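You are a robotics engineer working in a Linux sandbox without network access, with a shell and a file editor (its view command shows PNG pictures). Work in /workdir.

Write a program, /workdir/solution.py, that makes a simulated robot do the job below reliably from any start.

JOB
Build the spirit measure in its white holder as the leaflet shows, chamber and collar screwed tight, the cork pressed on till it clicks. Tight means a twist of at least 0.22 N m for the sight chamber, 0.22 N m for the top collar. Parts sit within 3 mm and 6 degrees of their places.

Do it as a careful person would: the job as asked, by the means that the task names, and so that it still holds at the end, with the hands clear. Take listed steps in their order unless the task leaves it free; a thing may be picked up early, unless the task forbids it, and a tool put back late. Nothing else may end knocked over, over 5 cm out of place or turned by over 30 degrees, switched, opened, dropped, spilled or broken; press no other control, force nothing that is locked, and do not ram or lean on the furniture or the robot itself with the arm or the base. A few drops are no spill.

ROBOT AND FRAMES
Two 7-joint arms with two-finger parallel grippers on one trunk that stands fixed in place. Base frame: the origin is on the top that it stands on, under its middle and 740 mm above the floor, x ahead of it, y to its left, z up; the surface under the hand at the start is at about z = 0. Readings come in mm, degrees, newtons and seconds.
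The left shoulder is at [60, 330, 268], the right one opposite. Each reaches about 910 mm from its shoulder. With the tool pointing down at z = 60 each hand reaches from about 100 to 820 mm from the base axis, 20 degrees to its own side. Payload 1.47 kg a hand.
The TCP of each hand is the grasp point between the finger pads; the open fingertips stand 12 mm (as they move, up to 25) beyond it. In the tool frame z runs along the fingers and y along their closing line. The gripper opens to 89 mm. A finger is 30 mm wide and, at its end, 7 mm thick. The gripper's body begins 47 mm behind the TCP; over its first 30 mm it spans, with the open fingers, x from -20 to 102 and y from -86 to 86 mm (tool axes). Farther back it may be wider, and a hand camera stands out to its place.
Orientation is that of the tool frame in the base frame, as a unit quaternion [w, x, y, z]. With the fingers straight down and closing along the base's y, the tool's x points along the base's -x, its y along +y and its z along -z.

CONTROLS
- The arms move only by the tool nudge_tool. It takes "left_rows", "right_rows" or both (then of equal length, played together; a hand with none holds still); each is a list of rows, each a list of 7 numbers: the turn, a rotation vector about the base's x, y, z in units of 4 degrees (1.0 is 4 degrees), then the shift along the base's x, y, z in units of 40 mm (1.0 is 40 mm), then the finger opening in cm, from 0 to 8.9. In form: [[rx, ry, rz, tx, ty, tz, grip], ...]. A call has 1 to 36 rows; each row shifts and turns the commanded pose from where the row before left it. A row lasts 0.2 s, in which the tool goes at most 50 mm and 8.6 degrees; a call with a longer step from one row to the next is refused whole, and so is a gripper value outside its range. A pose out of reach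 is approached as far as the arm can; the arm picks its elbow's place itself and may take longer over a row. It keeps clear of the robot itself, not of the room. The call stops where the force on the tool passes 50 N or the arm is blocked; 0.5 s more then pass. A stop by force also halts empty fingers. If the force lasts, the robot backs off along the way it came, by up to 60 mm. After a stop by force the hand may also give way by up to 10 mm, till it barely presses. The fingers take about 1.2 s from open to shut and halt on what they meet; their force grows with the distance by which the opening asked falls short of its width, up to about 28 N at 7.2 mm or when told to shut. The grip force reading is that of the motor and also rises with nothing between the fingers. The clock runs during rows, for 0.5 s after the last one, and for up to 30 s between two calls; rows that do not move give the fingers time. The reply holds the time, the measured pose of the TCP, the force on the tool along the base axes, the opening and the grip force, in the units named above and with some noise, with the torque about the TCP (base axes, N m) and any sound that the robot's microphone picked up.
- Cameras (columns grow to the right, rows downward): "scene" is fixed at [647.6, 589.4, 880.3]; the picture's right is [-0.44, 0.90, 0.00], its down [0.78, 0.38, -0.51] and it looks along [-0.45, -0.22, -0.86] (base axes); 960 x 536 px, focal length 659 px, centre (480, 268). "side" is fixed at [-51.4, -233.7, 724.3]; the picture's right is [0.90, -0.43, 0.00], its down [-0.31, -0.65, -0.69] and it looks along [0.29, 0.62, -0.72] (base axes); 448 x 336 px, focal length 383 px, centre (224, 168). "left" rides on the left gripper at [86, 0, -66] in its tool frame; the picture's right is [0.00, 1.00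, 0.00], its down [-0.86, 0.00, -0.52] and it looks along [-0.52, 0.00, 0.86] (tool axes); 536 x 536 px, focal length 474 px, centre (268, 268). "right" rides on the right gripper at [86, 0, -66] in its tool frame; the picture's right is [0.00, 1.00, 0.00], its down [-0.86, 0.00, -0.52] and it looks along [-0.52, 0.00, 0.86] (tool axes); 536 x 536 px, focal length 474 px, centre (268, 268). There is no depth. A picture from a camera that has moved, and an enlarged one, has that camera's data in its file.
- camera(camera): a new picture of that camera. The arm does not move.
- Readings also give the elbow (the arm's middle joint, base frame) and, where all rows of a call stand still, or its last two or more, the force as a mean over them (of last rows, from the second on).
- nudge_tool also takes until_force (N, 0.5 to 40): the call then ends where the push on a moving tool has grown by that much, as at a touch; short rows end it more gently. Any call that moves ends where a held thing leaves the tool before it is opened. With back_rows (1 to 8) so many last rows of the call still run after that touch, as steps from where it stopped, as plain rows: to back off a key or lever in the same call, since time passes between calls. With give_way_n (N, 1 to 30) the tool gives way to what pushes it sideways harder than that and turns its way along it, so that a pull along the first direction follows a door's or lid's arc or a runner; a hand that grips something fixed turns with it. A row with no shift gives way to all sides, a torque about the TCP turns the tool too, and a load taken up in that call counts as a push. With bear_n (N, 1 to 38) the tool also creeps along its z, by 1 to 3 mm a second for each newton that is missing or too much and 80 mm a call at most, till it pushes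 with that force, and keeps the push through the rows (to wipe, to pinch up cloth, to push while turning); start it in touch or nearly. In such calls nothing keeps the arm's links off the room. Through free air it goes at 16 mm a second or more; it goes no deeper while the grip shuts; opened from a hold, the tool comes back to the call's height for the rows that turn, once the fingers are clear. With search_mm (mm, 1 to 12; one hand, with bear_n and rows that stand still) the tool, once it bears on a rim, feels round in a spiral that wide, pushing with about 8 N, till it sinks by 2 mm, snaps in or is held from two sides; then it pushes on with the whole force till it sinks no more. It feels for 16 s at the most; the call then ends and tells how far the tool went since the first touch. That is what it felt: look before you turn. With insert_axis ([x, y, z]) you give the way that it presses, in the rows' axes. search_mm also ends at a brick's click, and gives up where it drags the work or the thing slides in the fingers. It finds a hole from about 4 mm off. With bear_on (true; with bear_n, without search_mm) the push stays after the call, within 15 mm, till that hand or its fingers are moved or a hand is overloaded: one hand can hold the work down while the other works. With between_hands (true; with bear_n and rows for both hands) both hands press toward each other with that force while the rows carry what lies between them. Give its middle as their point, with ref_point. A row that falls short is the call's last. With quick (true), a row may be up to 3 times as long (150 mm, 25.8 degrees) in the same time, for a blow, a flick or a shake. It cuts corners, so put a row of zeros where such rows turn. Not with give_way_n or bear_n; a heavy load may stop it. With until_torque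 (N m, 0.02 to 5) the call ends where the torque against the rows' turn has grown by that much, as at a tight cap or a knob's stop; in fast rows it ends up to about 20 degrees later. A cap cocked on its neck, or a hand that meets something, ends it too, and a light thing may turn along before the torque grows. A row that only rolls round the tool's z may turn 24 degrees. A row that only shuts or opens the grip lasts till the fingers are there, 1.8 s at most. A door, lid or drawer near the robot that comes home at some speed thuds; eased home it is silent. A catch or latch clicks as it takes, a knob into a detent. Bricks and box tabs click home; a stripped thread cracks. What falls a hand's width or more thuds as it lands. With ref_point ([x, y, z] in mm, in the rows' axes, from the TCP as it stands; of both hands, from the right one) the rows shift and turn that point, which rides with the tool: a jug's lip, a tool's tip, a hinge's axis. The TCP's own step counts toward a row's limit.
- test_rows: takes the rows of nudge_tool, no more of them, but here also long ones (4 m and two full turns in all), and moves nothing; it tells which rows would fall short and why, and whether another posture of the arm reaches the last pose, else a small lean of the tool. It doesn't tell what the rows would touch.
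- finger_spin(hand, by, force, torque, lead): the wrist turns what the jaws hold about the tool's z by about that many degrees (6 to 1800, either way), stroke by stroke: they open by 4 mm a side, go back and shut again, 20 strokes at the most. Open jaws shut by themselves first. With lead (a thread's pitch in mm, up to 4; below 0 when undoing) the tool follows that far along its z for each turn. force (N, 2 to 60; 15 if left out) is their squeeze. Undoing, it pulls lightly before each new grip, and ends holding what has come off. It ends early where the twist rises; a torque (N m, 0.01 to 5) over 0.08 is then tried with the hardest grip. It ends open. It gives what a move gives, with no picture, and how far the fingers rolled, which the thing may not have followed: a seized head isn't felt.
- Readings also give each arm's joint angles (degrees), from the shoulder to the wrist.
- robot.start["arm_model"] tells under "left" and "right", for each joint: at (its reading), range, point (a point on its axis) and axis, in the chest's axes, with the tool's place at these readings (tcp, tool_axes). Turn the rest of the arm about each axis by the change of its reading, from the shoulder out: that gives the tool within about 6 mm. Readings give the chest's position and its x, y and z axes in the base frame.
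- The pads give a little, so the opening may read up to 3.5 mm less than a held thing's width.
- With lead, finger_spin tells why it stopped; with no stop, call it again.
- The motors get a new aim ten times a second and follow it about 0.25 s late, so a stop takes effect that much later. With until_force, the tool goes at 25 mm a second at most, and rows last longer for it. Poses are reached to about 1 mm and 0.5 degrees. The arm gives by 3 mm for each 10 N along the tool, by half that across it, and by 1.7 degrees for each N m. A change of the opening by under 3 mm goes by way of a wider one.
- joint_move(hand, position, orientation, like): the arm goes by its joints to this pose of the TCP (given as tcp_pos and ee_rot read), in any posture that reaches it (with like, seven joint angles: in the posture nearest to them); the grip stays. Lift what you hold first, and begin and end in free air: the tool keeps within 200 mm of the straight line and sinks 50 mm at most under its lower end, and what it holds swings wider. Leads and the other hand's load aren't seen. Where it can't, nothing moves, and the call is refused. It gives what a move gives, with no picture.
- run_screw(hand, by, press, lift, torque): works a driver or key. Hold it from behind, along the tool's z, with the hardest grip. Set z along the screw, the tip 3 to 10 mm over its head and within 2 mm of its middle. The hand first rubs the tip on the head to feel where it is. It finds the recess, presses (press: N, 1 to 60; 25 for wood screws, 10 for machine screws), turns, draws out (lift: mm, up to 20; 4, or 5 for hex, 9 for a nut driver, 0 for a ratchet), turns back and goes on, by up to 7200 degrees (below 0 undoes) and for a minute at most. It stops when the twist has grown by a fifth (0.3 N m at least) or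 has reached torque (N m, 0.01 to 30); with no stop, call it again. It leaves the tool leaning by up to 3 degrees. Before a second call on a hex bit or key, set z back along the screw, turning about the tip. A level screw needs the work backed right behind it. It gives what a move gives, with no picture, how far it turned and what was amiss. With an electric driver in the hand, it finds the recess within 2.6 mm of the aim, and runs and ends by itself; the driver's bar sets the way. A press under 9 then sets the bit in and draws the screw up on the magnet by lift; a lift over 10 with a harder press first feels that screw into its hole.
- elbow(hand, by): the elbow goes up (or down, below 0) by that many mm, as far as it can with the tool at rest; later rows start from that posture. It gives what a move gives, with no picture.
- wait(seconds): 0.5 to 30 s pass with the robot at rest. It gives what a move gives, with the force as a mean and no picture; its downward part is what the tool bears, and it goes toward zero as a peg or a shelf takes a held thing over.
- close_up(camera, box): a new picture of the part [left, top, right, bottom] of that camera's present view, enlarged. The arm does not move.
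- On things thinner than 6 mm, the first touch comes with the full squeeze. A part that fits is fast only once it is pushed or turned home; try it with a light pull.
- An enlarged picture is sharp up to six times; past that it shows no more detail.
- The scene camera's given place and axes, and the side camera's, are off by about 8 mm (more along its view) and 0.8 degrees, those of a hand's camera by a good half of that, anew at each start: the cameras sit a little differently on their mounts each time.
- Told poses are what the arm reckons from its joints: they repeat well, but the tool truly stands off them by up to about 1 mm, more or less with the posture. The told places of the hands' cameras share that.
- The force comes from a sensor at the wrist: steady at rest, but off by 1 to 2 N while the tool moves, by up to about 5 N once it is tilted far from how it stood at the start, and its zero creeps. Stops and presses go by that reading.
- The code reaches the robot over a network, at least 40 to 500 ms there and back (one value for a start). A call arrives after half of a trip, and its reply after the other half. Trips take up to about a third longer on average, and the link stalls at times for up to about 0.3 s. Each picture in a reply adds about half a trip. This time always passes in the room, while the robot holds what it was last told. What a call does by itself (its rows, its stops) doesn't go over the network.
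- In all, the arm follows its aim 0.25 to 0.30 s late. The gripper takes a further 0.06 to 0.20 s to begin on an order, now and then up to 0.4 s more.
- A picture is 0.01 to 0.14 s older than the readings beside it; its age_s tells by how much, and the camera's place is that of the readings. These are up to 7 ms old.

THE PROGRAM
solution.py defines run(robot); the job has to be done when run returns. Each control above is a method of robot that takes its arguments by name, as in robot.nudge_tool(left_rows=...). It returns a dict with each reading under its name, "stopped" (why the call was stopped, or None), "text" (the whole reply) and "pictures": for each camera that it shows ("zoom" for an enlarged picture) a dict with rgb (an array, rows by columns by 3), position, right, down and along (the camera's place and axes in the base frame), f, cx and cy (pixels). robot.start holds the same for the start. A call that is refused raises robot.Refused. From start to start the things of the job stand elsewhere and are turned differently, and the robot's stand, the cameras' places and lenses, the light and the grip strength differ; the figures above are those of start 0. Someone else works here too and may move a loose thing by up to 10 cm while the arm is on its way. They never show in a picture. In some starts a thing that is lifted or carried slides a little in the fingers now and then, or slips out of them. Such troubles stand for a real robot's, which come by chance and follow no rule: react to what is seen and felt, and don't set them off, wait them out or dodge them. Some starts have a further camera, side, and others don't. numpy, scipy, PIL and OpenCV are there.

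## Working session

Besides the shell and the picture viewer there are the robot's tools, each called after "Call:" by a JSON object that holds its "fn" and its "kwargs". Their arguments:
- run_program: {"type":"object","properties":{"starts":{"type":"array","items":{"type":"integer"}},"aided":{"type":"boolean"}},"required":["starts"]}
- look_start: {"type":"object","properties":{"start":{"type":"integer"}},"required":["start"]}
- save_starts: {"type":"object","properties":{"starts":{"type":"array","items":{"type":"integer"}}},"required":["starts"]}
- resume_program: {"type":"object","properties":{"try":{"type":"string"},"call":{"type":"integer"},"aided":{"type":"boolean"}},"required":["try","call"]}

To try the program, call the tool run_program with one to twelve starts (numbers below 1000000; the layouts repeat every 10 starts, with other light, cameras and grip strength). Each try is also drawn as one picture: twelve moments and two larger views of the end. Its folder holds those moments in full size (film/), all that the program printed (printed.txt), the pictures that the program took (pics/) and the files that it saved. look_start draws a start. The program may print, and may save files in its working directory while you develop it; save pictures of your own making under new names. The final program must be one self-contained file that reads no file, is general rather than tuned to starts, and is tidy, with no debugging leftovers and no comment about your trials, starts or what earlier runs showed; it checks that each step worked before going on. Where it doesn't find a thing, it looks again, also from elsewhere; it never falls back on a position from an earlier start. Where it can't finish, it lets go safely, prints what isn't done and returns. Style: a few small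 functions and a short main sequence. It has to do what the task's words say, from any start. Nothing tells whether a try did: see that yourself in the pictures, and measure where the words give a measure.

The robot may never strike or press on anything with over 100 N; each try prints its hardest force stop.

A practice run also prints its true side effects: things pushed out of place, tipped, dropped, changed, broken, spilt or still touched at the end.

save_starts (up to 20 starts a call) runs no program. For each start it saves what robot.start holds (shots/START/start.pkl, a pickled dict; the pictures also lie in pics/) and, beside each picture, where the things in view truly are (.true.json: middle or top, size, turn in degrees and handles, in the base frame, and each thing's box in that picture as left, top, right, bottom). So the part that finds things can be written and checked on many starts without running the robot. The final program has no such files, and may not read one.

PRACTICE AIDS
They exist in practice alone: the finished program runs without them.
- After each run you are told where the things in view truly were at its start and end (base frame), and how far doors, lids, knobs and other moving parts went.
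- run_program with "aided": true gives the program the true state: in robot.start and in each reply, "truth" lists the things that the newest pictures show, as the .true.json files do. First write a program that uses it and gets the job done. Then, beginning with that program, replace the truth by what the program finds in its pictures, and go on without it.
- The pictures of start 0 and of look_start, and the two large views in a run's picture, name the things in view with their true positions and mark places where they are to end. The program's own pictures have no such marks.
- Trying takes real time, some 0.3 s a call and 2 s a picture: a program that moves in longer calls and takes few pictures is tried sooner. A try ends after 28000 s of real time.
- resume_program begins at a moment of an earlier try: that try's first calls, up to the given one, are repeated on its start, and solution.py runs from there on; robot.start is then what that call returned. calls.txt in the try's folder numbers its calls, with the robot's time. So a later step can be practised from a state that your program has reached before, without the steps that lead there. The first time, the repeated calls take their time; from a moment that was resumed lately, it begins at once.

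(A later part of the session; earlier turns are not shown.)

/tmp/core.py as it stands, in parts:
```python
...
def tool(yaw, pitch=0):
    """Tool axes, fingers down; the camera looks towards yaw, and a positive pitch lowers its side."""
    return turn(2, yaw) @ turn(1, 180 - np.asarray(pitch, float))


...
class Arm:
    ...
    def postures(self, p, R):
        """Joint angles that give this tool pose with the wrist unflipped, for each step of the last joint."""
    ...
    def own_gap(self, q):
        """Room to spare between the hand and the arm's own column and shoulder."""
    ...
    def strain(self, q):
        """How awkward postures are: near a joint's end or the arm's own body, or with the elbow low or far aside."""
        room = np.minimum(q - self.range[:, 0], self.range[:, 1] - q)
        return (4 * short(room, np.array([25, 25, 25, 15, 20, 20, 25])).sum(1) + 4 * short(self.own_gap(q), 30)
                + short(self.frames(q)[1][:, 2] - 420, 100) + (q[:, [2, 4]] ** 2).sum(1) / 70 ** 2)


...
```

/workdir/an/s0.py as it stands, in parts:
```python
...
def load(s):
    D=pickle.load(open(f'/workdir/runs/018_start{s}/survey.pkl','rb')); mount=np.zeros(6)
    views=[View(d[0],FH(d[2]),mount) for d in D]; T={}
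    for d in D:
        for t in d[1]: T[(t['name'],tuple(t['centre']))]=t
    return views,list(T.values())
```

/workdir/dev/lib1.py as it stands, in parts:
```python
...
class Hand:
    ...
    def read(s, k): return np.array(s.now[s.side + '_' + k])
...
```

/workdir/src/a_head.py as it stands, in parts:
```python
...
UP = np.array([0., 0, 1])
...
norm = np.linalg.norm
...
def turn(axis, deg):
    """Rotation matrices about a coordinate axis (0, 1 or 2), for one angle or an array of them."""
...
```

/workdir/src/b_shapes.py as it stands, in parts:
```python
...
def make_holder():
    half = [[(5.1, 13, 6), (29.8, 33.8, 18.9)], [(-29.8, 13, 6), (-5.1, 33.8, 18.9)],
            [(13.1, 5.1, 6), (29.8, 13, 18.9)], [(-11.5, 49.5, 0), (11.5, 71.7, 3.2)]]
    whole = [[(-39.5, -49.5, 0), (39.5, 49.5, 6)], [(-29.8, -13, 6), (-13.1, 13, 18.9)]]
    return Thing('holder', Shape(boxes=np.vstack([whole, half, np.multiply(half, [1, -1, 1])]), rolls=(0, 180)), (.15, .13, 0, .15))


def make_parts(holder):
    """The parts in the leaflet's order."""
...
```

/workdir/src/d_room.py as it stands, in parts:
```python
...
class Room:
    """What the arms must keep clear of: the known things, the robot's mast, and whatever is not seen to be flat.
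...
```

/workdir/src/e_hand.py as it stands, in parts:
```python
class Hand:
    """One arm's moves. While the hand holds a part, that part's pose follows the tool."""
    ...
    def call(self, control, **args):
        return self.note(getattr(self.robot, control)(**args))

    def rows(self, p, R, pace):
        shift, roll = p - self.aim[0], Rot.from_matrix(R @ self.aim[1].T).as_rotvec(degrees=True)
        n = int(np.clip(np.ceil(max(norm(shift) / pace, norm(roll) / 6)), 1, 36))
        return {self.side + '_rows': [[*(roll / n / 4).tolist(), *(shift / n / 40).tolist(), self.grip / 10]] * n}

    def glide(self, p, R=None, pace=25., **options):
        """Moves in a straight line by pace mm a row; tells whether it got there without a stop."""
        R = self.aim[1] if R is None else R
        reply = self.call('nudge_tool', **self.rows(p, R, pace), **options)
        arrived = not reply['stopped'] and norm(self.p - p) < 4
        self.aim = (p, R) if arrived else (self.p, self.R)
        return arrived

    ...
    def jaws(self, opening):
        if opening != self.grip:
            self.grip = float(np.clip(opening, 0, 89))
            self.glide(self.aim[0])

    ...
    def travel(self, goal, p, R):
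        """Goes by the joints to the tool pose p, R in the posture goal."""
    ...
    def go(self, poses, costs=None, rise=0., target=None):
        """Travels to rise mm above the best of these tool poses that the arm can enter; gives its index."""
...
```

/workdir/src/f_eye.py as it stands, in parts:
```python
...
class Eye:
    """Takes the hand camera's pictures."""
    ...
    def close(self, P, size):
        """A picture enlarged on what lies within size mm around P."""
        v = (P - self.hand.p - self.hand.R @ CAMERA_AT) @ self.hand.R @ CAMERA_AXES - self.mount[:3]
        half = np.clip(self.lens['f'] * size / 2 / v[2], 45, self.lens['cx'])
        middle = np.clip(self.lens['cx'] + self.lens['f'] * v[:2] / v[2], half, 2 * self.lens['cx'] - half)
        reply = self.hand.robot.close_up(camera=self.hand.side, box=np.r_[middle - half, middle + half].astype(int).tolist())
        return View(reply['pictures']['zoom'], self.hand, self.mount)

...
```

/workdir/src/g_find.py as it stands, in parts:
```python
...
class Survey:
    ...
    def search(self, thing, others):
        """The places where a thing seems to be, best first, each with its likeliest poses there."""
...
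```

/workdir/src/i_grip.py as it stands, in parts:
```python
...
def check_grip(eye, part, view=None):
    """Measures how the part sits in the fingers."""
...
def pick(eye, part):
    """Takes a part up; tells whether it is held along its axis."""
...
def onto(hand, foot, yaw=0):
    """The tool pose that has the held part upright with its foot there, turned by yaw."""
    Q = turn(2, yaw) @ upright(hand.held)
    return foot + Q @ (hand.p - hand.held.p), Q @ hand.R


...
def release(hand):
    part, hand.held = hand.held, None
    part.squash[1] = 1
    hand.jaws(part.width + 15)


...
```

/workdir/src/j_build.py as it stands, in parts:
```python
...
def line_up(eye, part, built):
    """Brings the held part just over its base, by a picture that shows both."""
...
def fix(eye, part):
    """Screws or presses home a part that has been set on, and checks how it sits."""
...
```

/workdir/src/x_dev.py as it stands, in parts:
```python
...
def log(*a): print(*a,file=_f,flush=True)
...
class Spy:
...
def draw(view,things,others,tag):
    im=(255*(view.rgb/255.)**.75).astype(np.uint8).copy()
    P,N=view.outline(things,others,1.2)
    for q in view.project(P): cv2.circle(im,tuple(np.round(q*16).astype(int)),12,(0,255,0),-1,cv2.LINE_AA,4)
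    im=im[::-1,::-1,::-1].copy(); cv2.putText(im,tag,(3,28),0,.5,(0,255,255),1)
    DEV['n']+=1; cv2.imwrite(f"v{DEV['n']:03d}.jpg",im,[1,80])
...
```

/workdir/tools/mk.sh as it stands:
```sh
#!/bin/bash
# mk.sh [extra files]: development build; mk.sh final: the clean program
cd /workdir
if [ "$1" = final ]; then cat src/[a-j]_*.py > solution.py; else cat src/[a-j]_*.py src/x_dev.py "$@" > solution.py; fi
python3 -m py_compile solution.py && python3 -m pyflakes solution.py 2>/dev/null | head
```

```bash
cd /workdir && ls runs/021_start4/pics | sed -n 1,60p | tr '\n' ' '; grep -a "SEARCH valve body" runs/021_start4/log.txt | cut -c1-140; cat tools/mont.py; ls runs/021_start2/film
```

```text
000_left.json 000_left.png 000_right.json 000_right.png 000_scene.json 000_scene.png 000_side.json 000_side.png 006_left.json 006_left.png 008_left.json 008_left.png 012_left.json 012_left.png 015_left.json 015_left.png 018_left.json 018_left.png 021_left.json 021_left.png 025_left.json 025_left.png 030_left.json 030_left.png 034_zoom.json 034_zoom.png 038_zoom.json 038_zoom.png 040_zoom.json 040_zoom.png 044_zoom.json 044_zoom.png 047_zoom.json 047_zoom.png 051_zoom.json 051_zoom.png 053_zoom.json 053_zoom.png 058_zoom.json 058_zoom.png 062_zoom.json 062_zoom.png 066_zoom.json 066_zoom.png 068_zoom.json 068_zoom.png 072_zoom.json 072_zoom.png 074_zoom.json 074_zoom.png 079_zoom.json 079_zoom.png 083_zoom.json 083_zoom.png 085_zoom.json 085_zoom.png 089_zoom.json 089_zoom.png 091_zoom.json 091_zoom.png   SEARCH valve body [(0.34, 102, 222, 0), (0.32, 372, 190, 0), (0.23, 306, 298, 90), (0.23, 296, 322, 90)]
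  SEARCH valve body [(0.27, 366, 192, 0), (0.25, 296, 300, 90), (0.24, 308, 350, 0), (0.24, 324, 282, 90)]
  SEARCH valve body [(0.27, 18, 232, 0), (0.26, 370, 190, 0), (0.25, 292, 262, 0), (0.24, 310, 366, 0)]
  SEARCH valve body [(0.29, 368, 192, 0), (0.25, 18, 232, 0), (0.23, 316, 362, 90), (0.23, 316, 300, 90)]
  SEARCH valve body [(0.26, 366, 192, 0), (0.25, 308, 352, 0), (0.24, 296, 300, 90), (0.23, 310, 248, 0)]
  SEARCH valve body [(0.27, 18, 232, 0), (0.26, 368, 192, 0), (0.25, 310, 368, 0), (0.25, 292, 262, 0)]
  SEARCH valve body [(0.29, 370, 194, 0), (0.26, 18, 232, 0), (0.23, 306, 248, 0), (0.23, 308, 298, 90)]
  SEARCH valve body [(0.26, 366, 192, 0), (0.24, 298, 300, 90), (0.24, 308, 352, 0), (0.23, 324, 282, 90)]
#!/usr/bin/env python3
# mont.py out cols [-r180] [-s scale] files...
import sys, numpy as np
from PIL import Image, ImageDraw
a=sys.argv[1:]; out=a.pop(0); cols=int(a.pop(0)); r180=False; sc=1
while a[0].startswith('-'):
    o=a.pop(0)
    if o=='-r180': r180=True
    if o=='-s': sc=float(a.pop(0))
ims=[Image.open(f).convert('RGB') for f in a]
if r180: ims=[i.rotate(180) for i in ims]
ims=[i.resize((int(i.width*sc),int(i.height*sc)),Image.LANCZOS) for i in ims]
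w=max(i.width for i in ims); h=max(i.height for i in ims)
rows=(len(ims)+cols-1)//cols
M=Image.new('RGB',(w*cols,h*rows))
for k,(i,f) in enumerate(zip(ims,a)):
    ImageDraw.Draw(i).text((3,3),f.replace('runs/','').replace('pics/','').replace('.png','')[-40:],fill=(255,255,0))
    M.paste(i,((k%cols)*w,(k//cols)*h))
M.save(out)
00_0s.png
01_23s.png
02_49s.png
03_90s.png
04_116s.png
05_148s.png
06_189s.png
07_238s.png
08_296s.png
09_477s.png
10_651s.png
11_783s.png
```

```bash
cd /workdir && sed -n '/^LOCATE holder call 155/,/^LOCATE holder call 204/p' runs/021_start4/log.txt | sed -n '/SEARCH valve/,$p' | cut -c1-210; cd runs/021_start4; f=$(ls pics/*_left.png | sed -n 10,17p); python3 ../../tools/mont.py /tmp/m.png 4 -r180 -s .6 $f
```

```text
  SEARCH valve body [(0.27, 18, 232, 0), (0.26, 370, 190, 0), (0.25, 292, 262, 0), (0.24, 310, 366, 0)]
    #176 322s joint  p=[101.6  44.6 468. ] lean=28 yaw=-0 gap=88.8 g=0.1 F=[0.  0.2 0.2] q=[  72  -24   -9  103   23  112 -109]   
    #177 323s joint  p=[266.1 112.2 294.7] lean=15 yaw=35 gap=88.8 g=0.0 F=[0.  0.1 0.2] q=[  42  -31   -5  135   12   82 -109]   
    #178 325s joint  p=[306.6 281.6 133.8] lean=0 yaw=60 gap=88.8 g=0.1 F=[-0.1 -0.1  0.2] q=[  11  -39    0  167    0   52 -109]   
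    #180 328s joint  p=[341.1 301.5 133.5] lean=0 yaw=180 gap=88.8 g=0.1 F=[ 0.  -0.2  0.4] q=[  7 -30  -1 161  -1  49   7]   
  FIT inspect[0.23,0.16,0.21,0.18,0.21] valve body v42 m=0.21 p=[349.4 301.6  16.7] d=[ 3.2  0.9 -1.3] lean=82.6 yaw=-6 ERR=[310.5  69.6  -3.1] tilt=0
    #182 332s joint  p=[204.8 171.3 129.5] lean=10 yaw=150 gap=88.8 g=0.0 F=[ 0.2 -0.2 -0.1] q=[ 43 -38   1 166   4  62  12]   
    #183 334s joint  p=[ 48.1 180.  127.9] lean=20 yaw=120 gap=88.8 g=0.0 F=[-0.1  0.2  0.3] q=[ 80 -46   3 170  10  76  18]   
    #185 336s joint  p=[  8.1 188.4 126.5] lean=19 yaw=75 gap=88.8 g=0.1 F=[ 0.  -0.1  0.2] q=[104 -44   5 169   4  75   0]   
    #186 337s joint  p=[-33.8 202.3 127.4] lean=20 yaw=30 gap=88.8 g=0.1 F=[0.2 0.  0.1] q=[129 -42   5 168  -3  74 -16]   
  FIT inspect[0.69,0.61,0.64,0.59,0.69] valve body v44 m=0.69 p=[ 18.  232.4  -0.5] d=[-0.7  0.6 -0.5] lean=0.2 yaw=176 ERR=[ 1.5  1.  -0.6] tilt=0
  SEARCH top collar [(0.49, 250, 122, 0), (0.23, 198, -364, 0), (0.17, 28, -24, 100), (0.16, 368, 190, 0)]
  SEARCH sight chamber [(0.38, 370, 192, 0), (0.29, 314, 320, 90), (0.27, 314, 286, 90), (0.24, 314, 266, 90)]
  SEARCH spring [(0.33, 224, 562, 0), (0.25, 24, 204, 90), (0.25, 282, 254, 90), (0.24, 342, 282, 90)]
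ADD valve body call 187 t=337 real=273
PICK valve body call 187 t=337 real=273
    #188 344s nudge  p=[-33.8 202.2 127.5] lean=20 yaw=30 gap=43.9 g=0.0 F=[0.1 0.1 0.1]    
    #189 346s joint  p=[  7.6 214.2 150.9] lean=30 yaw=60 gap=43.9 g=0.0 F=[0.2 0.4 0.1] q=[114 -39   3 163   0  86  -4]   
    test_rows left hand would fall short: row 4 (row 4: the arm would meet the robot's body; short by 13.0 mm and 0.0 degrees; no clear posture reaches the last pose from here; it does with the tool turned by [
    #191 347s joint  p=[  2.9 217.5 151.1] lean=30 yaw=45 gap=43.9 g=0.0 F=[ 0.3 -0.3  0.3] q=[124 -40   2 163  -4  86  -9]   
    test_rows left hand would fall short: row 3, 4 (row 3: the arm would meet the robot's body; short by 15.0 mm and 0.0 degrees; no clear posture reaches the last pose from here)
    #193 349s joint  p=[  0.  221.9 151.1] lean=30 yaw=30 gap=43.9 g=0.1 F=[-0.1 -0.4  0.1] q=[127 -43   7 165  -4  86 -17]   
    test_rows left hand would fall short: row 3, 4 (row 3: the arm would meet the robot's body; short by 20.0 mm and 0.0 degrees; no clear posture reaches the last pose from here)
    #195 351s joint  p=[ 23.6 212.2 150.9] lean=30 yaw=105 gap=43.9 g=0.1 F=[ 0.3 -0.1  0.3] q=[ 85 -43   6 165  11  88  10]   
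    test_rows left hand would fall short: row 4 (row 4: the arm would meet the robot's body; short by 17.0 mm and 0.0 degrees; no clear posture reaches the last pose from here; it does with the tool turned by [
    #197 353s joint  p=[ 14.8 228.9 149.7] lean=29 yaw=60 gap=43.9 g=0.0 F=[ 0.1 -0.1  0.2] q=[114 -45   3 166   0  88  -4]   
    #198 354s joint  p=[ -2.9 227.5 150.7] lean=30 yaw=15 gap=43.9 g=0.1 F=[0.  0.  0.3] q=[146 -46  -2 167 -12  88 -17]   
    test_rows left hand would fall short: row 3, 4 (row 3: the arm would meet the robot's body; short by 21.0 mm and 0.0 degrees; no clear posture reaches the last pose from here)
    #200 356s joint  p=[ 19.1 233.1 149.7] lean=29 yaw=68 gap=43.9 g=0.2 F=[0.1 0.1 0.2] q=[105 -47   7 167   4  89  -5]   
    #201 358s joint  p=[ 28.9 214.2 150.7] lean=30 yaw=120 gap=43.9 g=0.2 F=[0.1 0.3 0.2] q=[ 68 -48  14 167  18  90  10]   
    test_rows left hand would fall short: row 3, 4 (row 3: the arm would meet the robot's body; short by 17.0 mm and 0.0 degrees; no clear posture reaches the last pose from here)
    REFUSED joint_move [ 98. -40.  22. 164.   7.  88.  81.] it found no way there; nothing moved
  TROUBLE in pick: the arm cannot get there
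  TROUBLE in add: the arm cannot get there
LET_GO  call 203 t=358 real=284
    #204 360s nudge  p=[ 34.3 205.3 189.7] lean=30 yaw=120 gap=43.9 g=0.0 F=[-0.1  0.1  0.2]    
LOCATE holder call 204 t=360 real=284
```

View /tmp/m.png

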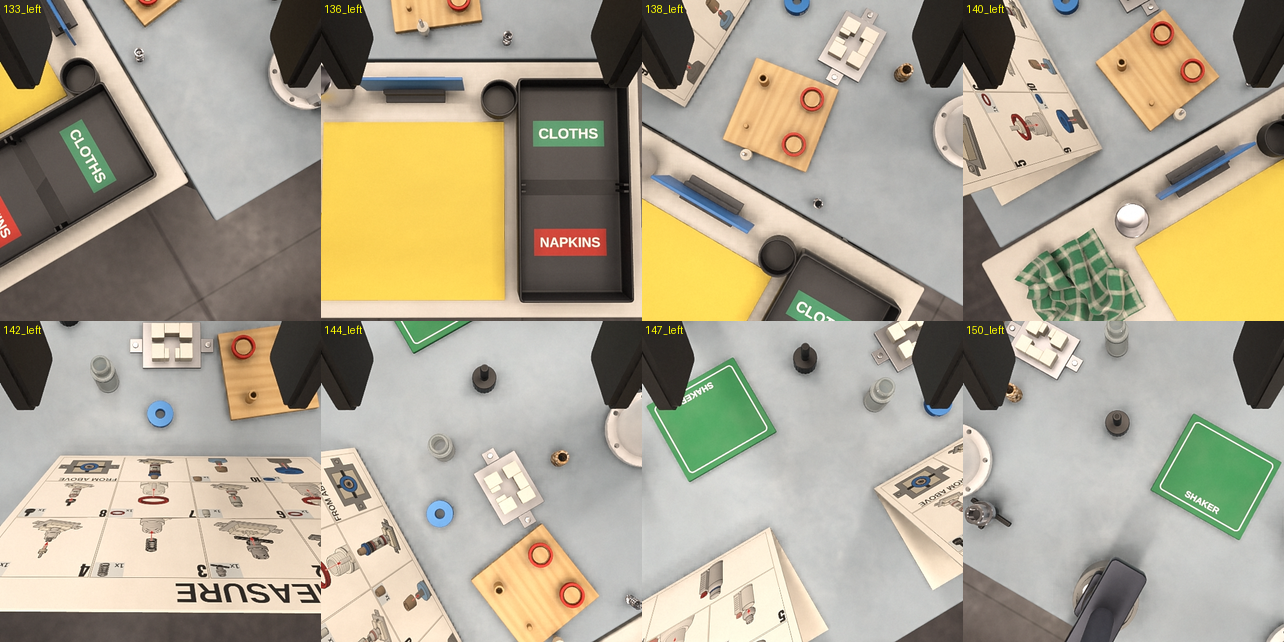

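```bash
cd /workdir && cat > src/y_resume.py <<'E'

def restore(robot,path):
    st=pickle.load(open(path,'rb')); robot=Spy(robot); robot.start={**robot.start,**st['start']}
    holder=make_holder(); parts=make_parts(holder); room=Room([holder,*parts])
    for t,(p,R) in zip(room.things,st['things']): t.p,t.R=p,R
    room.inland=np.float64(st['inland']); room.bare=st['bare']
    hand=Hand(robot,'left',room); hand.grip=st['grip']; hand.aim=st['aim']; eye=Eye(hand); eye.mount[:]=st['mount']
    return robot,eye,holder,parts,parts[:st['built']]
def truth(eye,name):
    r=eye.hand.robot.camera(camera='left'); log('  TRUTH',[(np.round(x['centre'],1).tolist(),x.get('tilt')) for x in r.get('truth',[]) if x['name']==name])
def run(robot):
    try: experiment(robot)
    except Exception: log(traceback.format_exc())
    log(f"END t={DEV['t']:.0f} real={time.time()-_T0:.0f} calls={DEV['calls']}")
E
mkdir -p ex; cat > ex/e1.py <<'E'
def experiment(robot):
    robot,eye,holder,parts,built=restore(robot,'/workdir/runs/021_start3/state_233.pkl'); hand=eye.hand
    seal=parts[3]; seal.squeeze=4.6
    pick(eye,seal)
    top=max(t.top for t in built)
    hand.go([onto(hand, seal.base.p*[1,1,0]+UP*(top+8), yaw) for yaw in range(0,360,15)], rise=22, target=seal)
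    check_grip(eye,seal)
    mouth=line_up(eye,seal,built)
    hand.glide(*onto(hand, mouth), pace=1); check_grip(eye,seal)
    hand.glide(*onto(hand, mouth-UP*1.5), pace=1); check_grip(eye,seal)
    release(hand); truth(eye,'chamber seal')
    fix(eye,seal); truth(eye,'chamber seal')
E
tools/mk.sh src/y_resume.py ex/e1.py; sed -n 232,235p runs/021_start3/calls.txt | cut -c1-150; grep -a "test_rows left" runs/021_start4/log.txt | head -1
```

```text
232 455.4 s joint_move
233 455.9 s close_up
234 458.5 s nudge_tool
235 461.2 s joint_move
    test_rows left hand would fall short: row 4 (row 4: the arm would meet the robot's body; short by 13.0 mm and 0.0 degrees; no clear posture reaches the last pose from here; it does with the tool turned by [-13.
```

Call:
{"fn": "resume_program", "kwargs": {"try": "021_start3", "call": 233, "aided": true}}

```text
start 3: the program ran to its end; ended at 479 s after 12 calls; force stops 0; side effects: none; picture: runs/022_start3/film.png
truly, at the start (base frame, mm): valve body middle [371.0, 240.0, 30.0], turned -103.0 degrees; valve spring middle [232.0, 281.0, 13.0], turned 61.0 degrees; plunger middle [366.0, 477.0, 25.0], turned 156.0 degrees; chamber seal middle [222.0, 433.0, 21.0], turned 1.0 degrees; chamber seal middle [224.0, 353.0, 21.0], turned 1.0 degrees; size ring middle [159.0, 109.0, 6.0], turned -174.0 degrees; sight chamber middle [176.0, -11.0, 34.0], turned -133.0 degrees; top collar middle [37.0, 179.0, 27.0], turned -21.0 degrees; bottle cork middle [223.0, 229.0, 13.0], turned -46.0 degrees; measure leaflet middle [578.0, 154.0, 133.0], turned -96.0 degrees; divider middle [380.0, 545.0, 34.0], turned 180.0 degrees; divider rest middle [380.0, 545.0, 10.0], turned 180.0 degrees; straw cup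 middle [513.0, 550.0, 35.0], turned 0.0 degrees; drying board middle [263.0, 393.0, 16.0], turned -89.0 degrees; shaker mat middle [255.0, -165.0, 3.0], turned -90.0 degrees; green polishing cloth middle [649.0, 617.0, 14.0], its own corners [[731.0, 545.0, 5.0], [714.0, 698.0, 2.0], [568.0, 692.0, 1.0], [579.0, 538.0, 1.0]], 37% lying open
truly, at the end (base frame, mm): valve body middle [311.0, 201.0, 36.0], turned -90.0 degrees; valve spring middle [306.0, 201.0, 65.0], turned 44.0 degrees; plunger middle [306.0, 201.0, 83.0], turned 110.0 degrees; chamber seal middle [412.0, 413.0, 3.0], turned -16.0 degrees; chamber seal middle [223.0, 353.0, 21.0], turned 1.0 degrees; size ring middle [159.0, 109.0, 6.0], turned -174.0 degrees; sight chamber middle [176.0, -11.0, 34.0], turned -133.0 degrees; top collar middle [37.0, 179.0, 27.0], turned -21.0 degrees; bottle cork middle [223.0, 229.0, 13.0], turned -46.0 degrees; divider middle [380.0, 545.0, 34.0], turned 180.0 degrees; divider rest middle [380.0, 545.0, 10.0], turned 180.0 degrees; drying board middle [263.0, 393.0, 16.0], turned -89.0 degrees; straw cup middle [513.0, 550.0, 35.0], turned 0.0 degrees; measure leaflet middle [578.0, 154.0, 133.0], turned -96.0 degrees; green polishing cloth middle [649.0, 617.0, 14.0], its own corners [[731.0, 545.0, 5.0], [714.0, 698.0, 2.0], [568.0, 692.0, 1.0], [579.0, 538.0, 1.0]], 37% lying open; grip block middle [335.0, -580.0, 61.0], turned -90.0 degrees
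```

```bash
cd /workdir && cut -c1-190 runs/022_start3/log.txt | head -30; cd runs/022_start3; python3 ../../tools/mont.py /tmp/m.png 3 -s .7 v*.jpg; sed -n 1,3p ../021_start3/calls.txt
```

```text
PICK lower seal call 0 t=0 real=387
    #1 458s nudge  p=[187.9   7.3 146.6] lean=0 yaw=-120 gap=53.9 g=0.0 F=[0.1 0.  0.1]    
    #2 461s joint  p=[374.  164.5 128. ] lean=0 yaw=-75 gap=53.9 g=0.0 F=[0.3 0.2 0.5] q=[ 27 -13   1 149   0  44 132]   
    #3 463s joint  p=[412.  411.6 109.6] lean=0 yaw=-30 gap=53.9 g=0.1 F=[0.1 0.  0. ] q=[-12 -10  -1 149   0  41 137]   
    #5 468s nudge 5 p=[412.7 411.3  34.4] lean=0 yaw=-30 gap=53.9 g=0.1 F=[0.3 0.4 0.4]    
  FIT pick lower seal v1 m=0.77 p=[412.9 412.   -0.3] d=[ 0.2 -0.1 -0.3] lean=0.0 yaw=-166 ERR=[-0.1 -0.  -0.3] tilt=0
    #7 471s nudge  p=[413.  411.5  29.8] lean=0 yaw=-30 gap=53.9 g=0.0 F=[ 0.3 -0.1  0.1]    
    #8 473s nudge 4 p=[413.  411.6  24.4] lean=0 yaw=-30 gap=53.9 g=0.0 F=[0.8 0.5 0.7]    
    #9 474s nudge  p=[413.  411.7  24.9] lean=0 yaw=-30 gap=35.2 g=0.7 F=[ 0.7 -0.3  1.8]    
    #10 476s nudge  p=[412.7 412.5  38.2] lean=0 yaw=-30 gap=34.8 g=0.0 F=[0.7 0.  0. ]    
    #11 478s nudge  p=[412.6 411.7 108.1] lean=0 yaw=-30 gap=34.8 g=0.1 F=[0.3 0.5 0.3]    
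  FIT check_grip lower seal v2 m=0.09 p=[410.4 412.8  84.8] d=[-0.1  0.1  0.1] lean=0.7 yaw=-30 ERR=[-1.6 -0.2 84.8] tilt=0
  FIT check_grip lower seal v3 m=0.09 p=[410.2 412.9  85.1] d=[0.  0.  0.1] lean=1.3 yaw=-30 ERR=[-1.7 -0.1 85.1] tilt=0
  TROUBLE in pick: the lower seal is not seen in the fingers
Traceback (most recent call last):
  File "solution.py", line 1185, in run
    try: experiment(robot)
         ~~~~~~~~~~^^^^^^^
  File "solution.py", line 1191, in experiment
    pick(eye,seal)
    ~~~~^^^^^^^^^^
  File "solution.py", line 1163, in g
    try: r=f(*a,**k)
           ~^^^^^^^^
  File "solution.py", line 874, in pick
    check_grip(eye, part)
    ~~~~~~~~~~^^^^^^^^^^^
  File "solution.py", line 851, in check_grip
    raise Trouble(f'the {part.name} is not seen in the fingers')
<run_path>.Trouble: the lower seal is not seen in the fingers
1 1.3 s joint_move
2 3.6 s joint_move
3 6.0 s joint_move
```

View /tmp/m.png

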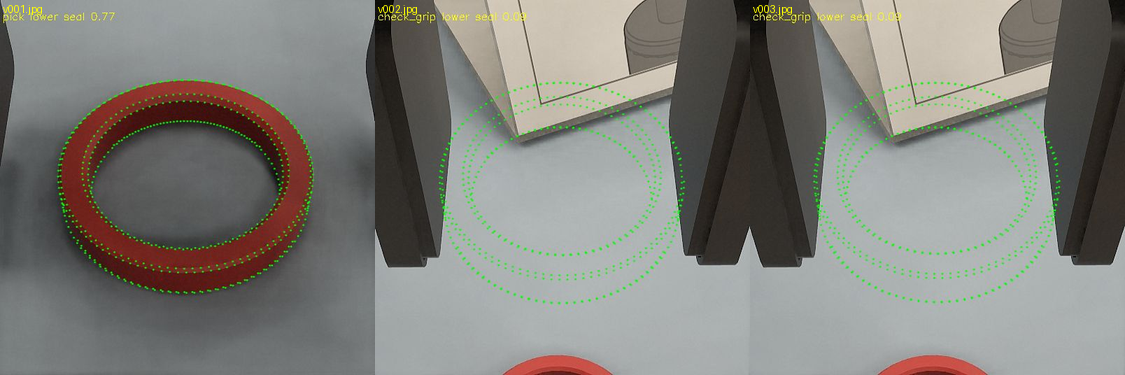

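```bash
cd /workdir && cat > ex/e2.py <<'E'
def where(eye,near):
    r=eye.hand.robot.camera(camera='left'); xs=[x for x in r.get('truth',[]) if x['name']=='chamber seal']
    if not xs: return None
    x=min(xs,key=lambda x:norm(np.array(x['centre'])-near)); return np.array(x['centre']),x.get('tilt')
def experiment(robot):
    robot,eye,holder,parts,built=restore(robot,'/workdir/runs/021_start3/state_233.pkl'); hand=eye.hand
    seal=parts[3]; hand.jaws(54); R=tool(-30)
    hand.go([(seal.p+UP*25,R)],rise=30,target=seal)
    for sq,push in ((1.4,0),(1.4,5),(2.2,5),(3.2,5),(.8,5),(7,5),(14,5)):
        hand.glide(hand.aim[0]*[1,1,0]+UP*45)
        c,_=where(eye,seal.p); seal.p=c*[1,1,0]
        hand.jaws(46)
        hand.glide(seal.p+UP*29,R,8)
        hand.glide(seal.p+UP*20,R,1,until_force=2)
        z=hand.p[2]
        hand.glide(seal.p+UP*(z+(-.6 if push else .7)),R,1)
        hand.jaws(39.2-sq)
        v=eye.close(seal.p+UP*3,60); draw(v,[parts[0]],[],f'sq {sq} push {push} closed')
        hand.glide(hand.aim[0]+UP*10,R,2)
        a=where(eye,seal.p); v=eye.close(seal.p+UP*13,60); draw(v,[parts[0]],[],f'sq {sq} push {push} lifted')
        hand.call('wait',seconds=10); b=where(eye,seal.p)
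        p0=hand.aim[0]
        for d in ([-30,-60,0],[0,0,0]):
            hand.call('joint_move',hand='left',position=(p0+d).tolist(),orientation=np.roll(Rot.from_matrix(R).as_quat(),1).tolist(),like=hand.q.tolist())
        c=where(eye,seal.p)
        log('RESULT',sq,push,'touch z',z,'lifted',a,'waited',b,'moved',c)
        hand.glide(p0-UP*7,R,2); hand.jaws(54)
E
sed -i 's/^    P,N=view.outline(things,others,1.2)$/    try: P,N=view.outline(things,others,1.2)\n    except Exception: P=np.zeros((0,3))/' src/x_dev.py
tools/mk.sh src/y_resume.py ex/e2.py
```

```text
(no output)
```

Call:
{"fn": "resume_program", "kwargs": {"try": "021_start3", "call": 233, "aided": true}}

```text
start 3: the program ran to its end; ended at 703 s after 131 calls; force stops 0; side effects: none; picture: runs/023_start3/film.png
truly, at the start (base frame, mm): valve body middle [371.0, 240.0, 30.0], turned -103.0 degrees; valve spring middle [232.0, 281.0, 13.0], turned 61.0 degrees; plunger middle [366.0, 477.0, 25.0], turned 156.0 degrees; chamber seal middle [222.0, 433.0, 21.0], turned 1.0 degrees; chamber seal middle [224.0, 353.0, 21.0], turned 1.0 degrees; size ring middle [159.0, 109.0, 6.0], turned -174.0 degrees; sight chamber middle [176.0, -11.0, 34.0], turned -133.0 degrees; top collar middle [37.0, 179.0, 27.0], turned -21.0 degrees; bottle cork middle [223.0, 229.0, 13.0], turned -46.0 degrees; measure leaflet middle [578.0, 154.0, 133.0], turned -96.0 degrees; divider middle [380.0, 545.0, 34.0], turned 180.0 degrees; divider rest middle [380.0, 545.0, 10.0], turned 180.0 degrees; straw cup middle [513.0, 550.0, 35.0], turned 0.0 degrees; drying board middle [263.0, 393.0, 16.0], turned -89.0 degrees; shaker mat middle [255.0, -165.0, 3.0], turned -90.0 degrees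; green polishing cloth middle [649.0, 617.0, 14.0], its own corners [[731.0, 545.0, 5.0], [714.0, 698.0, 2.0], [568.0, 692.0, 1.0], [579.0, 538.0, 1.0]], 37% lying open
truly, at the end (base frame, mm): valve body middle [311.0, 201.0, 36.0], turned -90.0 degrees; valve spring middle [306.0, 201.0, 65.0], turned 44.0 degrees; plunger middle [306.0, 201.0, 83.0], turned 110.0 degrees; chamber seal middle [411.0, 414.0, 3.0], turned -19.0 degrees; chamber seal middle [223.0, 353.0, 21.0], turned 1.0 degrees; size ring middle [159.0, 109.0, 6.0], turned -174.0 degrees; sight chamber middle [176.0, -11.0, 34.0], turned -133.0 degrees; top collar middle [37.0, 179.0, 27.0], turned -21.0 degrees; bottle cork middle [223.0, 229.0, 13.0], turned -46.0 degrees; divider middle [380.0, 545.0, 34.0], turned 180.0 degrees; divider rest middle [380.0, 545.0, 10.0], turned 180.0 degrees; drying board middle [263.0, 393.0, 16.0], turned -89.0 degrees; straw cup middle [513.0, 550.0, 35.0], turned 0.0 degrees; measure leaflet middle [578.0, 154.0, 133.0], turned -96.0 degrees; green polishing cloth middle [649.0, 617.0, 14.0], its own corners [[731.0, 545.0, 5.0], [714.0, 698.0, 2.0], [568.0, 692.0, 1.0], [579.0, 538.0, 1.0]], 37% lying open; grip block middle [335.0, -580.0, 61.0], turned -90.0 degrees
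```

```bash
cd /workdir && grep -aE "RESULT|Error|Trace" runs/023_start3/log.txt | sed 's/array//g' | cut -c1-200; cd runs/023_start3; python3 ../../tools/mont.py /tmp/m.png 4 -s .6 v00[1-8].jpg v01[1-4].jpg
```

```text
RESULT 1.4 0 touch z 23.8 lifted (([413., 412.,  13.]), 0) waited (([413., 412.,  13.]), 0) moved (([413., 412.,  13.]), 0)
RESULT 1.4 5 touch z 23.8 lifted (([412., 412.,   3.]), 0) waited (([412., 412.,   3.]), 0) moved (([412., 412.,   3.]), 0)
RESULT 2.2 5 touch z 23.8 lifted (([411., 413.,   3.]), 0) waited (([411., 413.,   3.]), 0) moved (([411., 413.,   3.]), 0)
RESULT 3.2 5 touch z 23.6 lifted (([411., 413.,   3.]), 0) waited (([411., 413.,   3.]), 0) moved (([411., 413.,   3.]), 0)
RESULT 0.8 5 touch z 23.6 lifted (([411., 413.,  11.]), 0) waited (([411., 413.,  11.]), 0) moved (([411., 413.,  11.]), 0)
RESULT 7 5 touch z 23.7 lifted (([411., 413.,   3.]), 0) waited (([411., 413.,   3.]), 0) moved (([411., 413.,   3.]), 0)
RESULT 14 5 touch z 23.6 lifted (([410., 413.,   3.]), 0) waited (([410., 413.,   3.]), 0) moved (([411., 414.,   5.]), 2)
```

View /tmp/m.png

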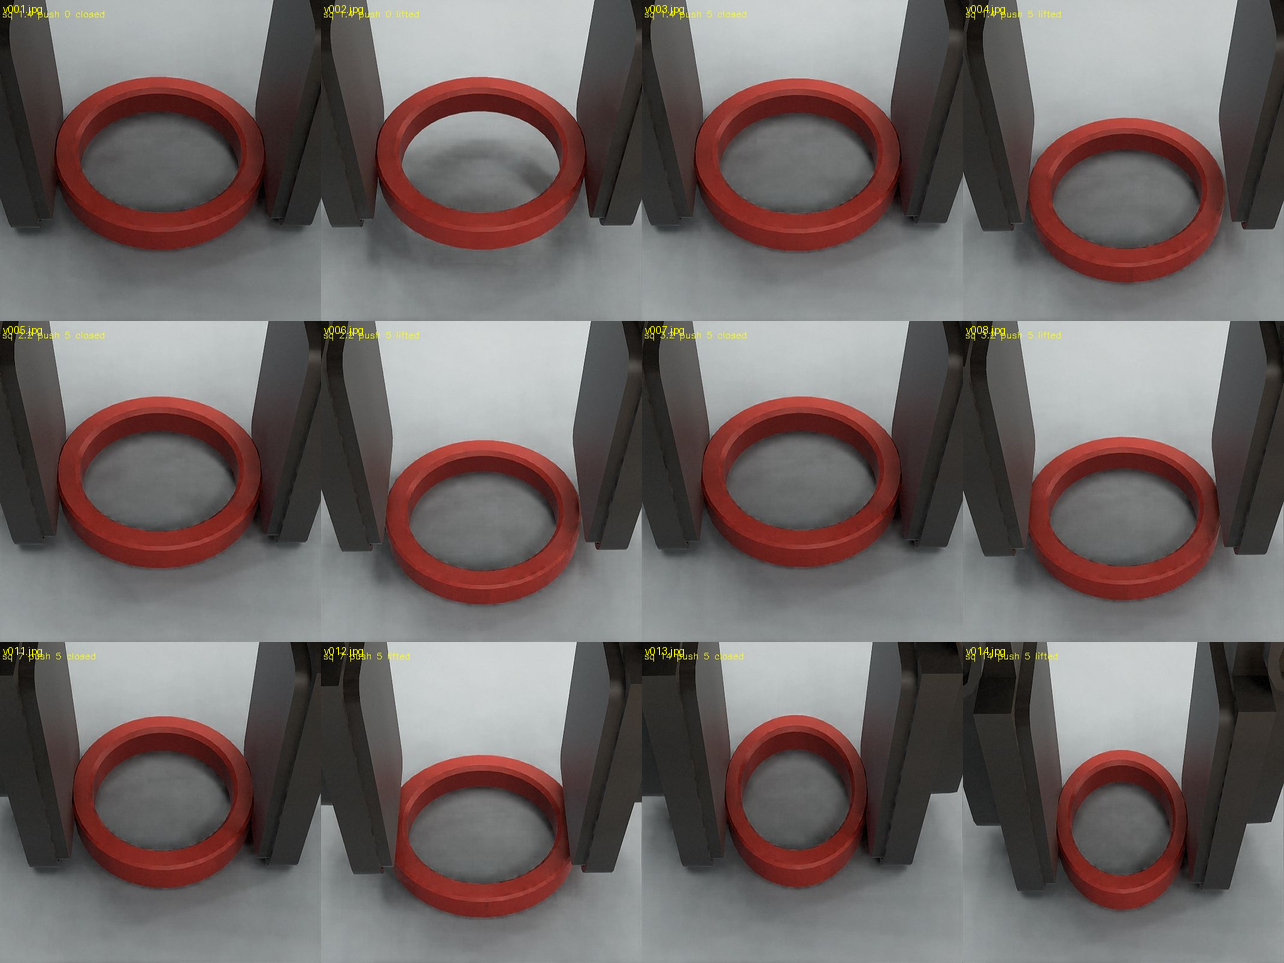

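```bash
cd /workdir && python3 - <<'E'
s=open('ex/e2.py').read()
s=s.replace("((1.4,0),(1.4,5),(2.2,5),(3.2,5),(.8,5),(7,5),(14,5))","[(sq,push) for push in (0,5,0) for sq in (.1,.4,.7,1.,1.3,1.6,2.)]")
s=s.replace("        v=eye.close(seal.p+UP*3,60); draw(v,[parts[0]],[],f'sq {sq} push {push} closed')\n","        gap=hand.gap\n")
s=s.replace("a=where(eye,seal.p); v=eye.close(seal.p+UP*13,60); draw(v,[parts[0]],[],f'sq {sq} push {push} lifted')","a=where(eye,seal.p)")
s=s.replace("hand.call('wait',seconds=10); b=where(eye,seal.p)","b=0")
s=s.replace("for d in ([-30,-60,0],[0,0,0]):","for d,Q in (([-20,-130,0],tool(60)),([0,0,0],R)) if a[0][2]>8 else ():").replace("Rot.from_matrix(R).as_quat()","Rot.from_matrix(Q).as_quat()")
s=s.replace("'touch z',z","'gap',gap").replace("'waited',b,","")
s=s.replace("hand.glide(hand.aim[0]+UP*10,R,2)","hand.glide(hand.aim[0]+UP*14,R,4)").replace("p0-UP*7","p0-UP*11")
s=s.replace("seal.p=c*[1,1,0]","seal.p=c*[1,1,0]\n        if norm(c-hand.p)>70: break")
open('ex/e2.py','w').write(s)
E
tools/mk.sh src/y_resume.py ex/e2.py
```

```text
(no output)
```

Call:
{"fn": "resume_program", "kwargs": {"try": "021_start3", "call": 233, "aided": true}}

```text
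start 3: the program ran to its end; ended at 801 s after 235 calls; force stops 6, the hardest at 50 N; side effects: none; picture: runs/024_start3/film.png
truly, at the start (base frame, mm): valve body middle [371.0, 240.0, 30.0], turned -103.0 degrees; valve spring middle [232.0, 281.0, 13.0], turned 61.0 degrees; plunger middle [366.0, 477.0, 25.0], turned 156.0 degrees; chamber seal middle [222.0, 433.0, 21.0], turned 1.0 degrees; chamber seal middle [224.0, 353.0, 21.0], turned 1.0 degrees; size ring middle [159.0, 109.0, 6.0], turned -174.0 degrees; sight chamber middle [176.0, -11.0, 34.0], turned -133.0 degrees; top collar middle [37.0, 179.0, 27.0], turned -21.0 degrees; bottle cork middle [223.0, 229.0, 13.0], turned -46.0 degrees; measure leaflet middle [578.0, 154.0, 133.0], turned -96.0 degrees; divider middle [380.0, 545.0, 34.0], turned 180.0 degrees; divider rest middle [380.0, 545.0, 10.0], turned 180.0 degrees; straw cup middle [513.0, 550.0, 35.0], turned 0.0 degrees; drying board middle [263.0, 393.0, 16.0], turned -89.0 degrees; shaker mat middle [255.0, -165.0, 3.0], turned -90.0 degrees; green polishing cloth middle [649.0, 617.0, 14.0], its own corners [[731.0, 545.0, 5.0], [714.0, 698.0, 2.0], [568.0, 692.0, 1.0], [579.0, 538.0, 1.0]], 37% lying open
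truly, at the end (base frame, mm): valve body middle [311.0, 201.0, 36.0], turned -90.0 degrees; valve spring middle [306.0, 201.0, 65.0], turned 44.0 degrees; plunger middle [306.0, 201.0, 83.0], turned 110.0 degrees; chamber seal middle [548.0, 262.0, 3.0], turned -57.0 degrees; chamber seal middle [223.0, 353.0, 21.0], turned 1.0 degrees; size ring middle [159.0, 109.0, 6.0], turned -174.0 degrees; sight chamber middle [176.0, -11.0, 34.0], turned -133.0 degrees; top collar middle [37.0, 179.0, 27.0], turned -21.0 degrees; bottle cork middle [223.0, 229.0, 13.0], turned -46.0 degrees; straw cup middle [513.0, 550.0, 35.0], turned 0.0 degrees; drying board middle [263.0, 393.0, 16.0], turned -89.0 degrees; divider middle [380.0, 545.0, 34.0], turned 180.0 degrees; divider rest middle [380.0, 545.0, 10.0], turned 180.0 degrees; measure leaflet middle [639.0, 89.0, 133.0], turned -109.0 degrees; green polishing cloth middle [649.0, 617.0, 14.0], its own corners [[731.0, 545.0, 5.0], [714.0, 698.0, 2.0], [568.0, 692.0, 1.0], [579.0, 538.0, 1.0]], 37% lying open; grip block middle [335.0, -580.0, 61.0], turned -90.0 degrees
```

```bash
cd /workdir && grep -aE "RESULT|Error|Trace" runs/024_start3/log.txt | sed 's/array//g' | cut -c1-200
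```

```text
RESULT 0.1 0 gap 38.7 lifted (([413., 412.,   3.]), 0) moved (([413., 412.,   3.]), 0)
RESULT 0.4 0 gap 38.7 lifted (([413., 412.,   3.]), 0) moved (([413., 412.,   3.]), 0)
RESULT 0.7 0 gap 38.7 lifted (([412., 412.,   3.]), 0) moved (([412., 412.,   3.]), 0)
RESULT 1.0 0 gap 38.5 lifted (([412., 412.,  17.]), 0) moved (([436., 390.,   3.]), 0)
RESULT 1.3 0 gap 38.5 lifted (([436., 390.,  17.]), 0) moved (([465., 371.,   3.]), 0)
RESULT 1.6 0 gap 38.5 lifted (([465., 372.,  13.]), 0) moved (([492., 342.,   3.]), 0)
RESULT 2.0 0 gap 37.6 lifted (([491., 342.,   3.]), 0) moved (([491., 342.,   3.]), 0)
RESULT 0.1 5 gap 38.7 lifted (([491., 342.,   3.]), 0) moved (([491., 342.,   3.]), 0)
RESULT 0.4 5 gap 39.6 lifted (([491., 342.,   3.]), 0) moved (([491., 342.,   3.]), 0)
RESULT 0.7 5 gap 38.7 lifted (([492., 341.,  15.]), 0) moved (([507., 323.,   3.]), 0)
RESULT 1.0 5 gap 38.5 lifted (([506., 323.,   3.]), 0) moved (([506., 323.,   3.]), 0)
RESULT 1.3 5 gap 38.1 lifted (([505., 322.,   3.]), 0) moved (([505., 322.,   3.]), 0)
RESULT 1.6 5 gap 38.1 lifted (([505., 322.,  16.]), 0) moved (([492., 330.,  14.]), 11)
RESULT 2.0 5 gap 36.1 lifted (([491., 330.,   3.]), 0) moved (([491., 330.,   3.]), 0)
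RESULT 0.1 0 gap 38.7 lifted (([491., 330.,   3.]), 0) moved (([491., 330.,   3.]), 0)
RESULT 0.4 0 gap 38.7 lifted (([490., 330.,   3.]), 0) moved (([490., 330.,   3.]), 0)
RESULT 0.7 0 gap 38.7 lifted (([490., 330.,   3.]), 0) moved (([490., 330.,   3.]), 0)
RESULT 1.0 0 gap 38.5 lifted (([491., 330.,  17.]), 0) moved (([548., 262.,   3.]), 0)
```

```bash
cd /workdir && for r in 020_start0 021_start1 021_start2 021_start3 021_start4; do echo $r; awk '/^ADD/{exit} {print}' runs/$r/log.txt | grep -a "FIT inspect" | sed -E 's/.*\] ([a-z ]+) v[0-9]+ m=([0-9.]+).*/\1 \2;/' | tr '\n' ' '; echo; done; cat an/s0.py an/s5.py an/c1.py | head -70; cd runs/021_start2/film; python3 ../../../tools/mont.py /tmp/m.png 2 -s .6 09_477s.png 10_651s.png
```

```text
020_start0
lower seal 0.64; upper seal 0.74; size ring 0.75; cork 0.61; plunger 0.74; valve body 0.59; top collar 0.62; sight chamber 0.59; spring 0.51; 
021_start1
lower seal 0.63; upper seal 0.69; size ring 0.65; cork 0.62; plunger 0.70; valve body 0.61; top collar 0.66; sight chamber 0.59; spring 0.61; 
021_start2
lower seal 0.68; upper seal 0.74; size ring 0.74; cork 0.75; plunger 0.76; valve body 0.61; top collar 0.63; sight chamber 0.65; spring 0.29; spring 0.47; spring 0.21; spring 0.20; 
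021_start3
lower seal 0.59; upper seal 0.54; size ring 0.75; cork 0.64; plunger 0.75; valve body 0.66; top collar 0.66; sight chamber 0.20; sight chamber 0.19; sight chamber 0.28; spring 0.59; 
021_start4
lower seal 0.68; upper seal 0.71; size ring 0.74; cork 0.48; cork 0.12; cork 0.20; cork 0.25; plunger 0.73; valve body 0.70; top collar 0.67; sight chamber 0.66; spring 0.52; 
import pickle,glob,sys,time
exec(''.join(open(f).read() for f in sorted(glob.glob('/workdir/src/[a-j]_*.py'))))
np.set_printoptions(precision=2,suppress=True,linewidth=200)
NAMES={'valve body':'valve body','spring':'valve spring','plunger':'plunger','lower seal':'chamber seal','upper seal':'chamber seal','sight chamber':'sight chamber','top collar':'top collar','size ring':'size ring','cork':'bottle cork'}
class FH:
    def __init__(s,gap): s.gap=gap
    def stands(s,p,R): s.p,s.R=p,R
def load(s):
    D=pickle.load(open(f'/workdir/runs/018_start{s}/survey.pkl','rb')); mount=np.zeros(6)
    views=[View(d[0],FH(d[2]),mount) for d in D]; T={}
    for d in D:
        for t in d[1]: T[(t['name'],tuple(t['centre']))]=t
    return views,list(T.values())
exec(open('/workdir/an/s0.py').read())
out=[]
for s in map(int,sys.argv[2:]):
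    t0=time.time(); views,T=load(s); S=Survey(views,np.array([60,330,268.])); holder=make_holder(); parts=make_parts(holder); t1=time.time()
    pl=S.search(holder,[]); t2=time.time(); line='%d holder %.2f/%.2f'%(s,pl[0][1],pl[1][1])
    res=[]
    for holder.p,holder.R in [(pl[0][2][0][0],pl[0][2][0][1]@turn(2,r)) for r in (0,180)]:
        views[0].mount[:]=0
        m=fit([holder],views,[3,3,0,0,0,3],loose=[3,3,5,.4,.4,.4]); m=fit([holder],views,[1,1,0,0,0,1],loose=[1,1,2,.2,.2,.2]); res.append((m,holder.p,holder.R,views[0].mount.copy()))
    m,holder.p,holder.R,views[0].mount[:]=max(res,key=lambda r:r[0]); line+=' fit %.2f/%.2f yaw %d |'%(res[0][0],res[1][0],heading(holder.R[:,0]))
    out.append(('holder',S.colours(holder.p[None],holder.shape.cloud[:40]@holder.R.T)[0]))
    S.chart(); done=[holder]; t3=time.time()
    for k in (3,5,7,6,8,0,2,4,1):
        part=parts[k]; pl=S.search(part,done)
        tr=[t for t in T if t['name']==NAMES[part.name]]
        d=[min(norm(np.subtract(t['centre'][:2],p[0][:2])) for t in tr) for p in pl]
        j=next((j for j in range(len(d)) if d[j]<14),None); wrong=next((p for p,x in zip(pl,d) if x>30),(0,-9))
        if j is None: line+=' %s MISSED'%part.name; continue
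        part.p,part.R=pl[j][2][0]; done.append(part)
        out.append((NAMES[part.name],S.colours(part.p[None],part.shape.cloud[:40]@part.R.T)[0]))
        line+=' %s %.2f/%.2f%s%s'%(part.name.split()[-1][:4],pl[j][1],wrong[1],' RANK%d'%j if j else '',' lean%d'%lean(part.R) if lean(part.R)>1 else '')
    print(line,'t %.0f %.0f %.0f'%(t1-t0,t2-t1,time.time()-t3),flush=True)
pickle.dump(out,open(sys.argv[1],'wb'))
exec(open('/workdir/an/s0.py').read())
from scipy.optimize import minimize
L=pickle.load(open('/workdir/runs/011_start1/log.pkl','rb'))
def mkview(d):
    v=View.__new__(View); v.rgb,v.f,v.centre,v.axes,v.at,v.mount=d['rgb'],d['f'],d['centre'],d['axes'],d['at'],d['mount'].copy()
    v.fingers=[Thing('f',Shape(boxes=b),R=R,p=p) for b,R,p in d['fing']]
    v.shades=cv2.GaussianBlur(np.log(v.rgb.astype(np.float32)+25),(0,0),1.1); v.slopes=[cv2.Sobel(v.shades,-1,*o,scale=1/8) for o in((1,0),(0,1))]
    return v
E=[(e[0],mkview(e[3][0]),e[1][0]) for e in L if e[0].startswith('spring')]
if __name__=='__main__':
    tag,v,(n,p,R)=E[1]; p=np.array([355.86,609.69,0])
    # unwrap on cylinders
    az=heading(v.eye-p); out=[]
    for r in (7.6,6.7):
        A,Z=np.meshgrid(np.linspace(-180,180,900)+az,np.linspace(29,-3,560))
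        P=p+np.stack([r*np.cos(np.radians(A)),r*np.sin(np.radians(A)),Z],-1)
        im=sample(v.rgb,v.project(P)).copy()
        for z in range(0,28,2): y=int((29-z)/32*559); cv2.line(im,(0,y),(10,y),(255,0,0)); cv2.line(im,(445,y),(455,y),(255,0,0)); cv2.putText(im,str(z),(12,y+4),0,.4,(255,255,0))
        out.append(im)
    cv2.imwrite('/tmp/m1.png',np.hstack(out)[...,::-1]); print(az,v.eye-p)
```

View /tmp/m.png

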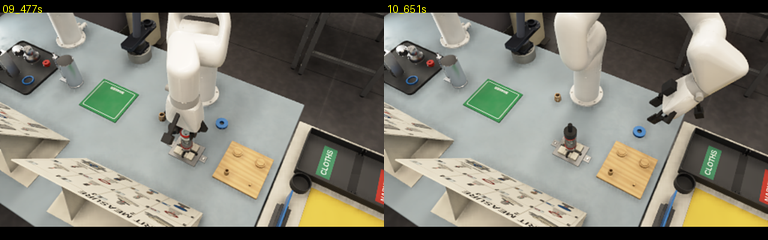

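```bash
cd /workdir && cat > ex/e3.py <<'E'
import re
def run(robot):
    room=Room([]); hand=Hand(robot,'left',room); b=np.array([60,330,0.]); out=[]
    hand.grip=50
    for bearing in (60,-117):
      u=turn(2,bearing)[:,0]
      for pitch in (0,10,20,30,44,58,-44,-58):
        R=tool(bearing+180*(pitch>=0),pitch); p0=b+u*(230 if bearing>0 else 180)+UP*330
        q=hand.arm.postures(p0+u*60,R)
        if not len(q): log('none',bearing,pitch); continue
        q=q[np.argmin(hand.arm.strain(q))]
        try: hand.travel(q,p0+u*60,R) if bearing>0 else None
        except Trouble as e: log('trouble',e)
        if bearing<0: continue
        line=''
        for z in (25,45,65,100,150):
            a=b+u*300+UP*z; c=b+u*40+UP*z
            r1=hand.rows(a,R,1000)['left_rows'][:1]; rows=r1+[[0,0,0,*((c-a)/26/40).tolist(),5]]*26
            t=robot.test_rows(left_rows=rows)['text']; m=re.search(r'row (\d+): ([^;]*); short by ([\d.]+)',t)
            if not m: line+=f' z{z}: free'; continue
            k=int(m[1]); r=300-10*(k-1)+float(m[3]); 
            def gap(r):
                q=hand.arm.postures(b+u*r+UP*z,R); return hand.arm.own_gap(q).max() if len(q) else -99
            mine=next((r for r in range(40,300,2) if gap(r)>0),None)
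            line+=f" z{z}: {r:.0f}{'B' if 'body' in m[2] else 'J'}/{mine}"
        log('RESULT',pitch,line)
E
tools/mk.sh ex/e3.py
```

```text
(no output)
```

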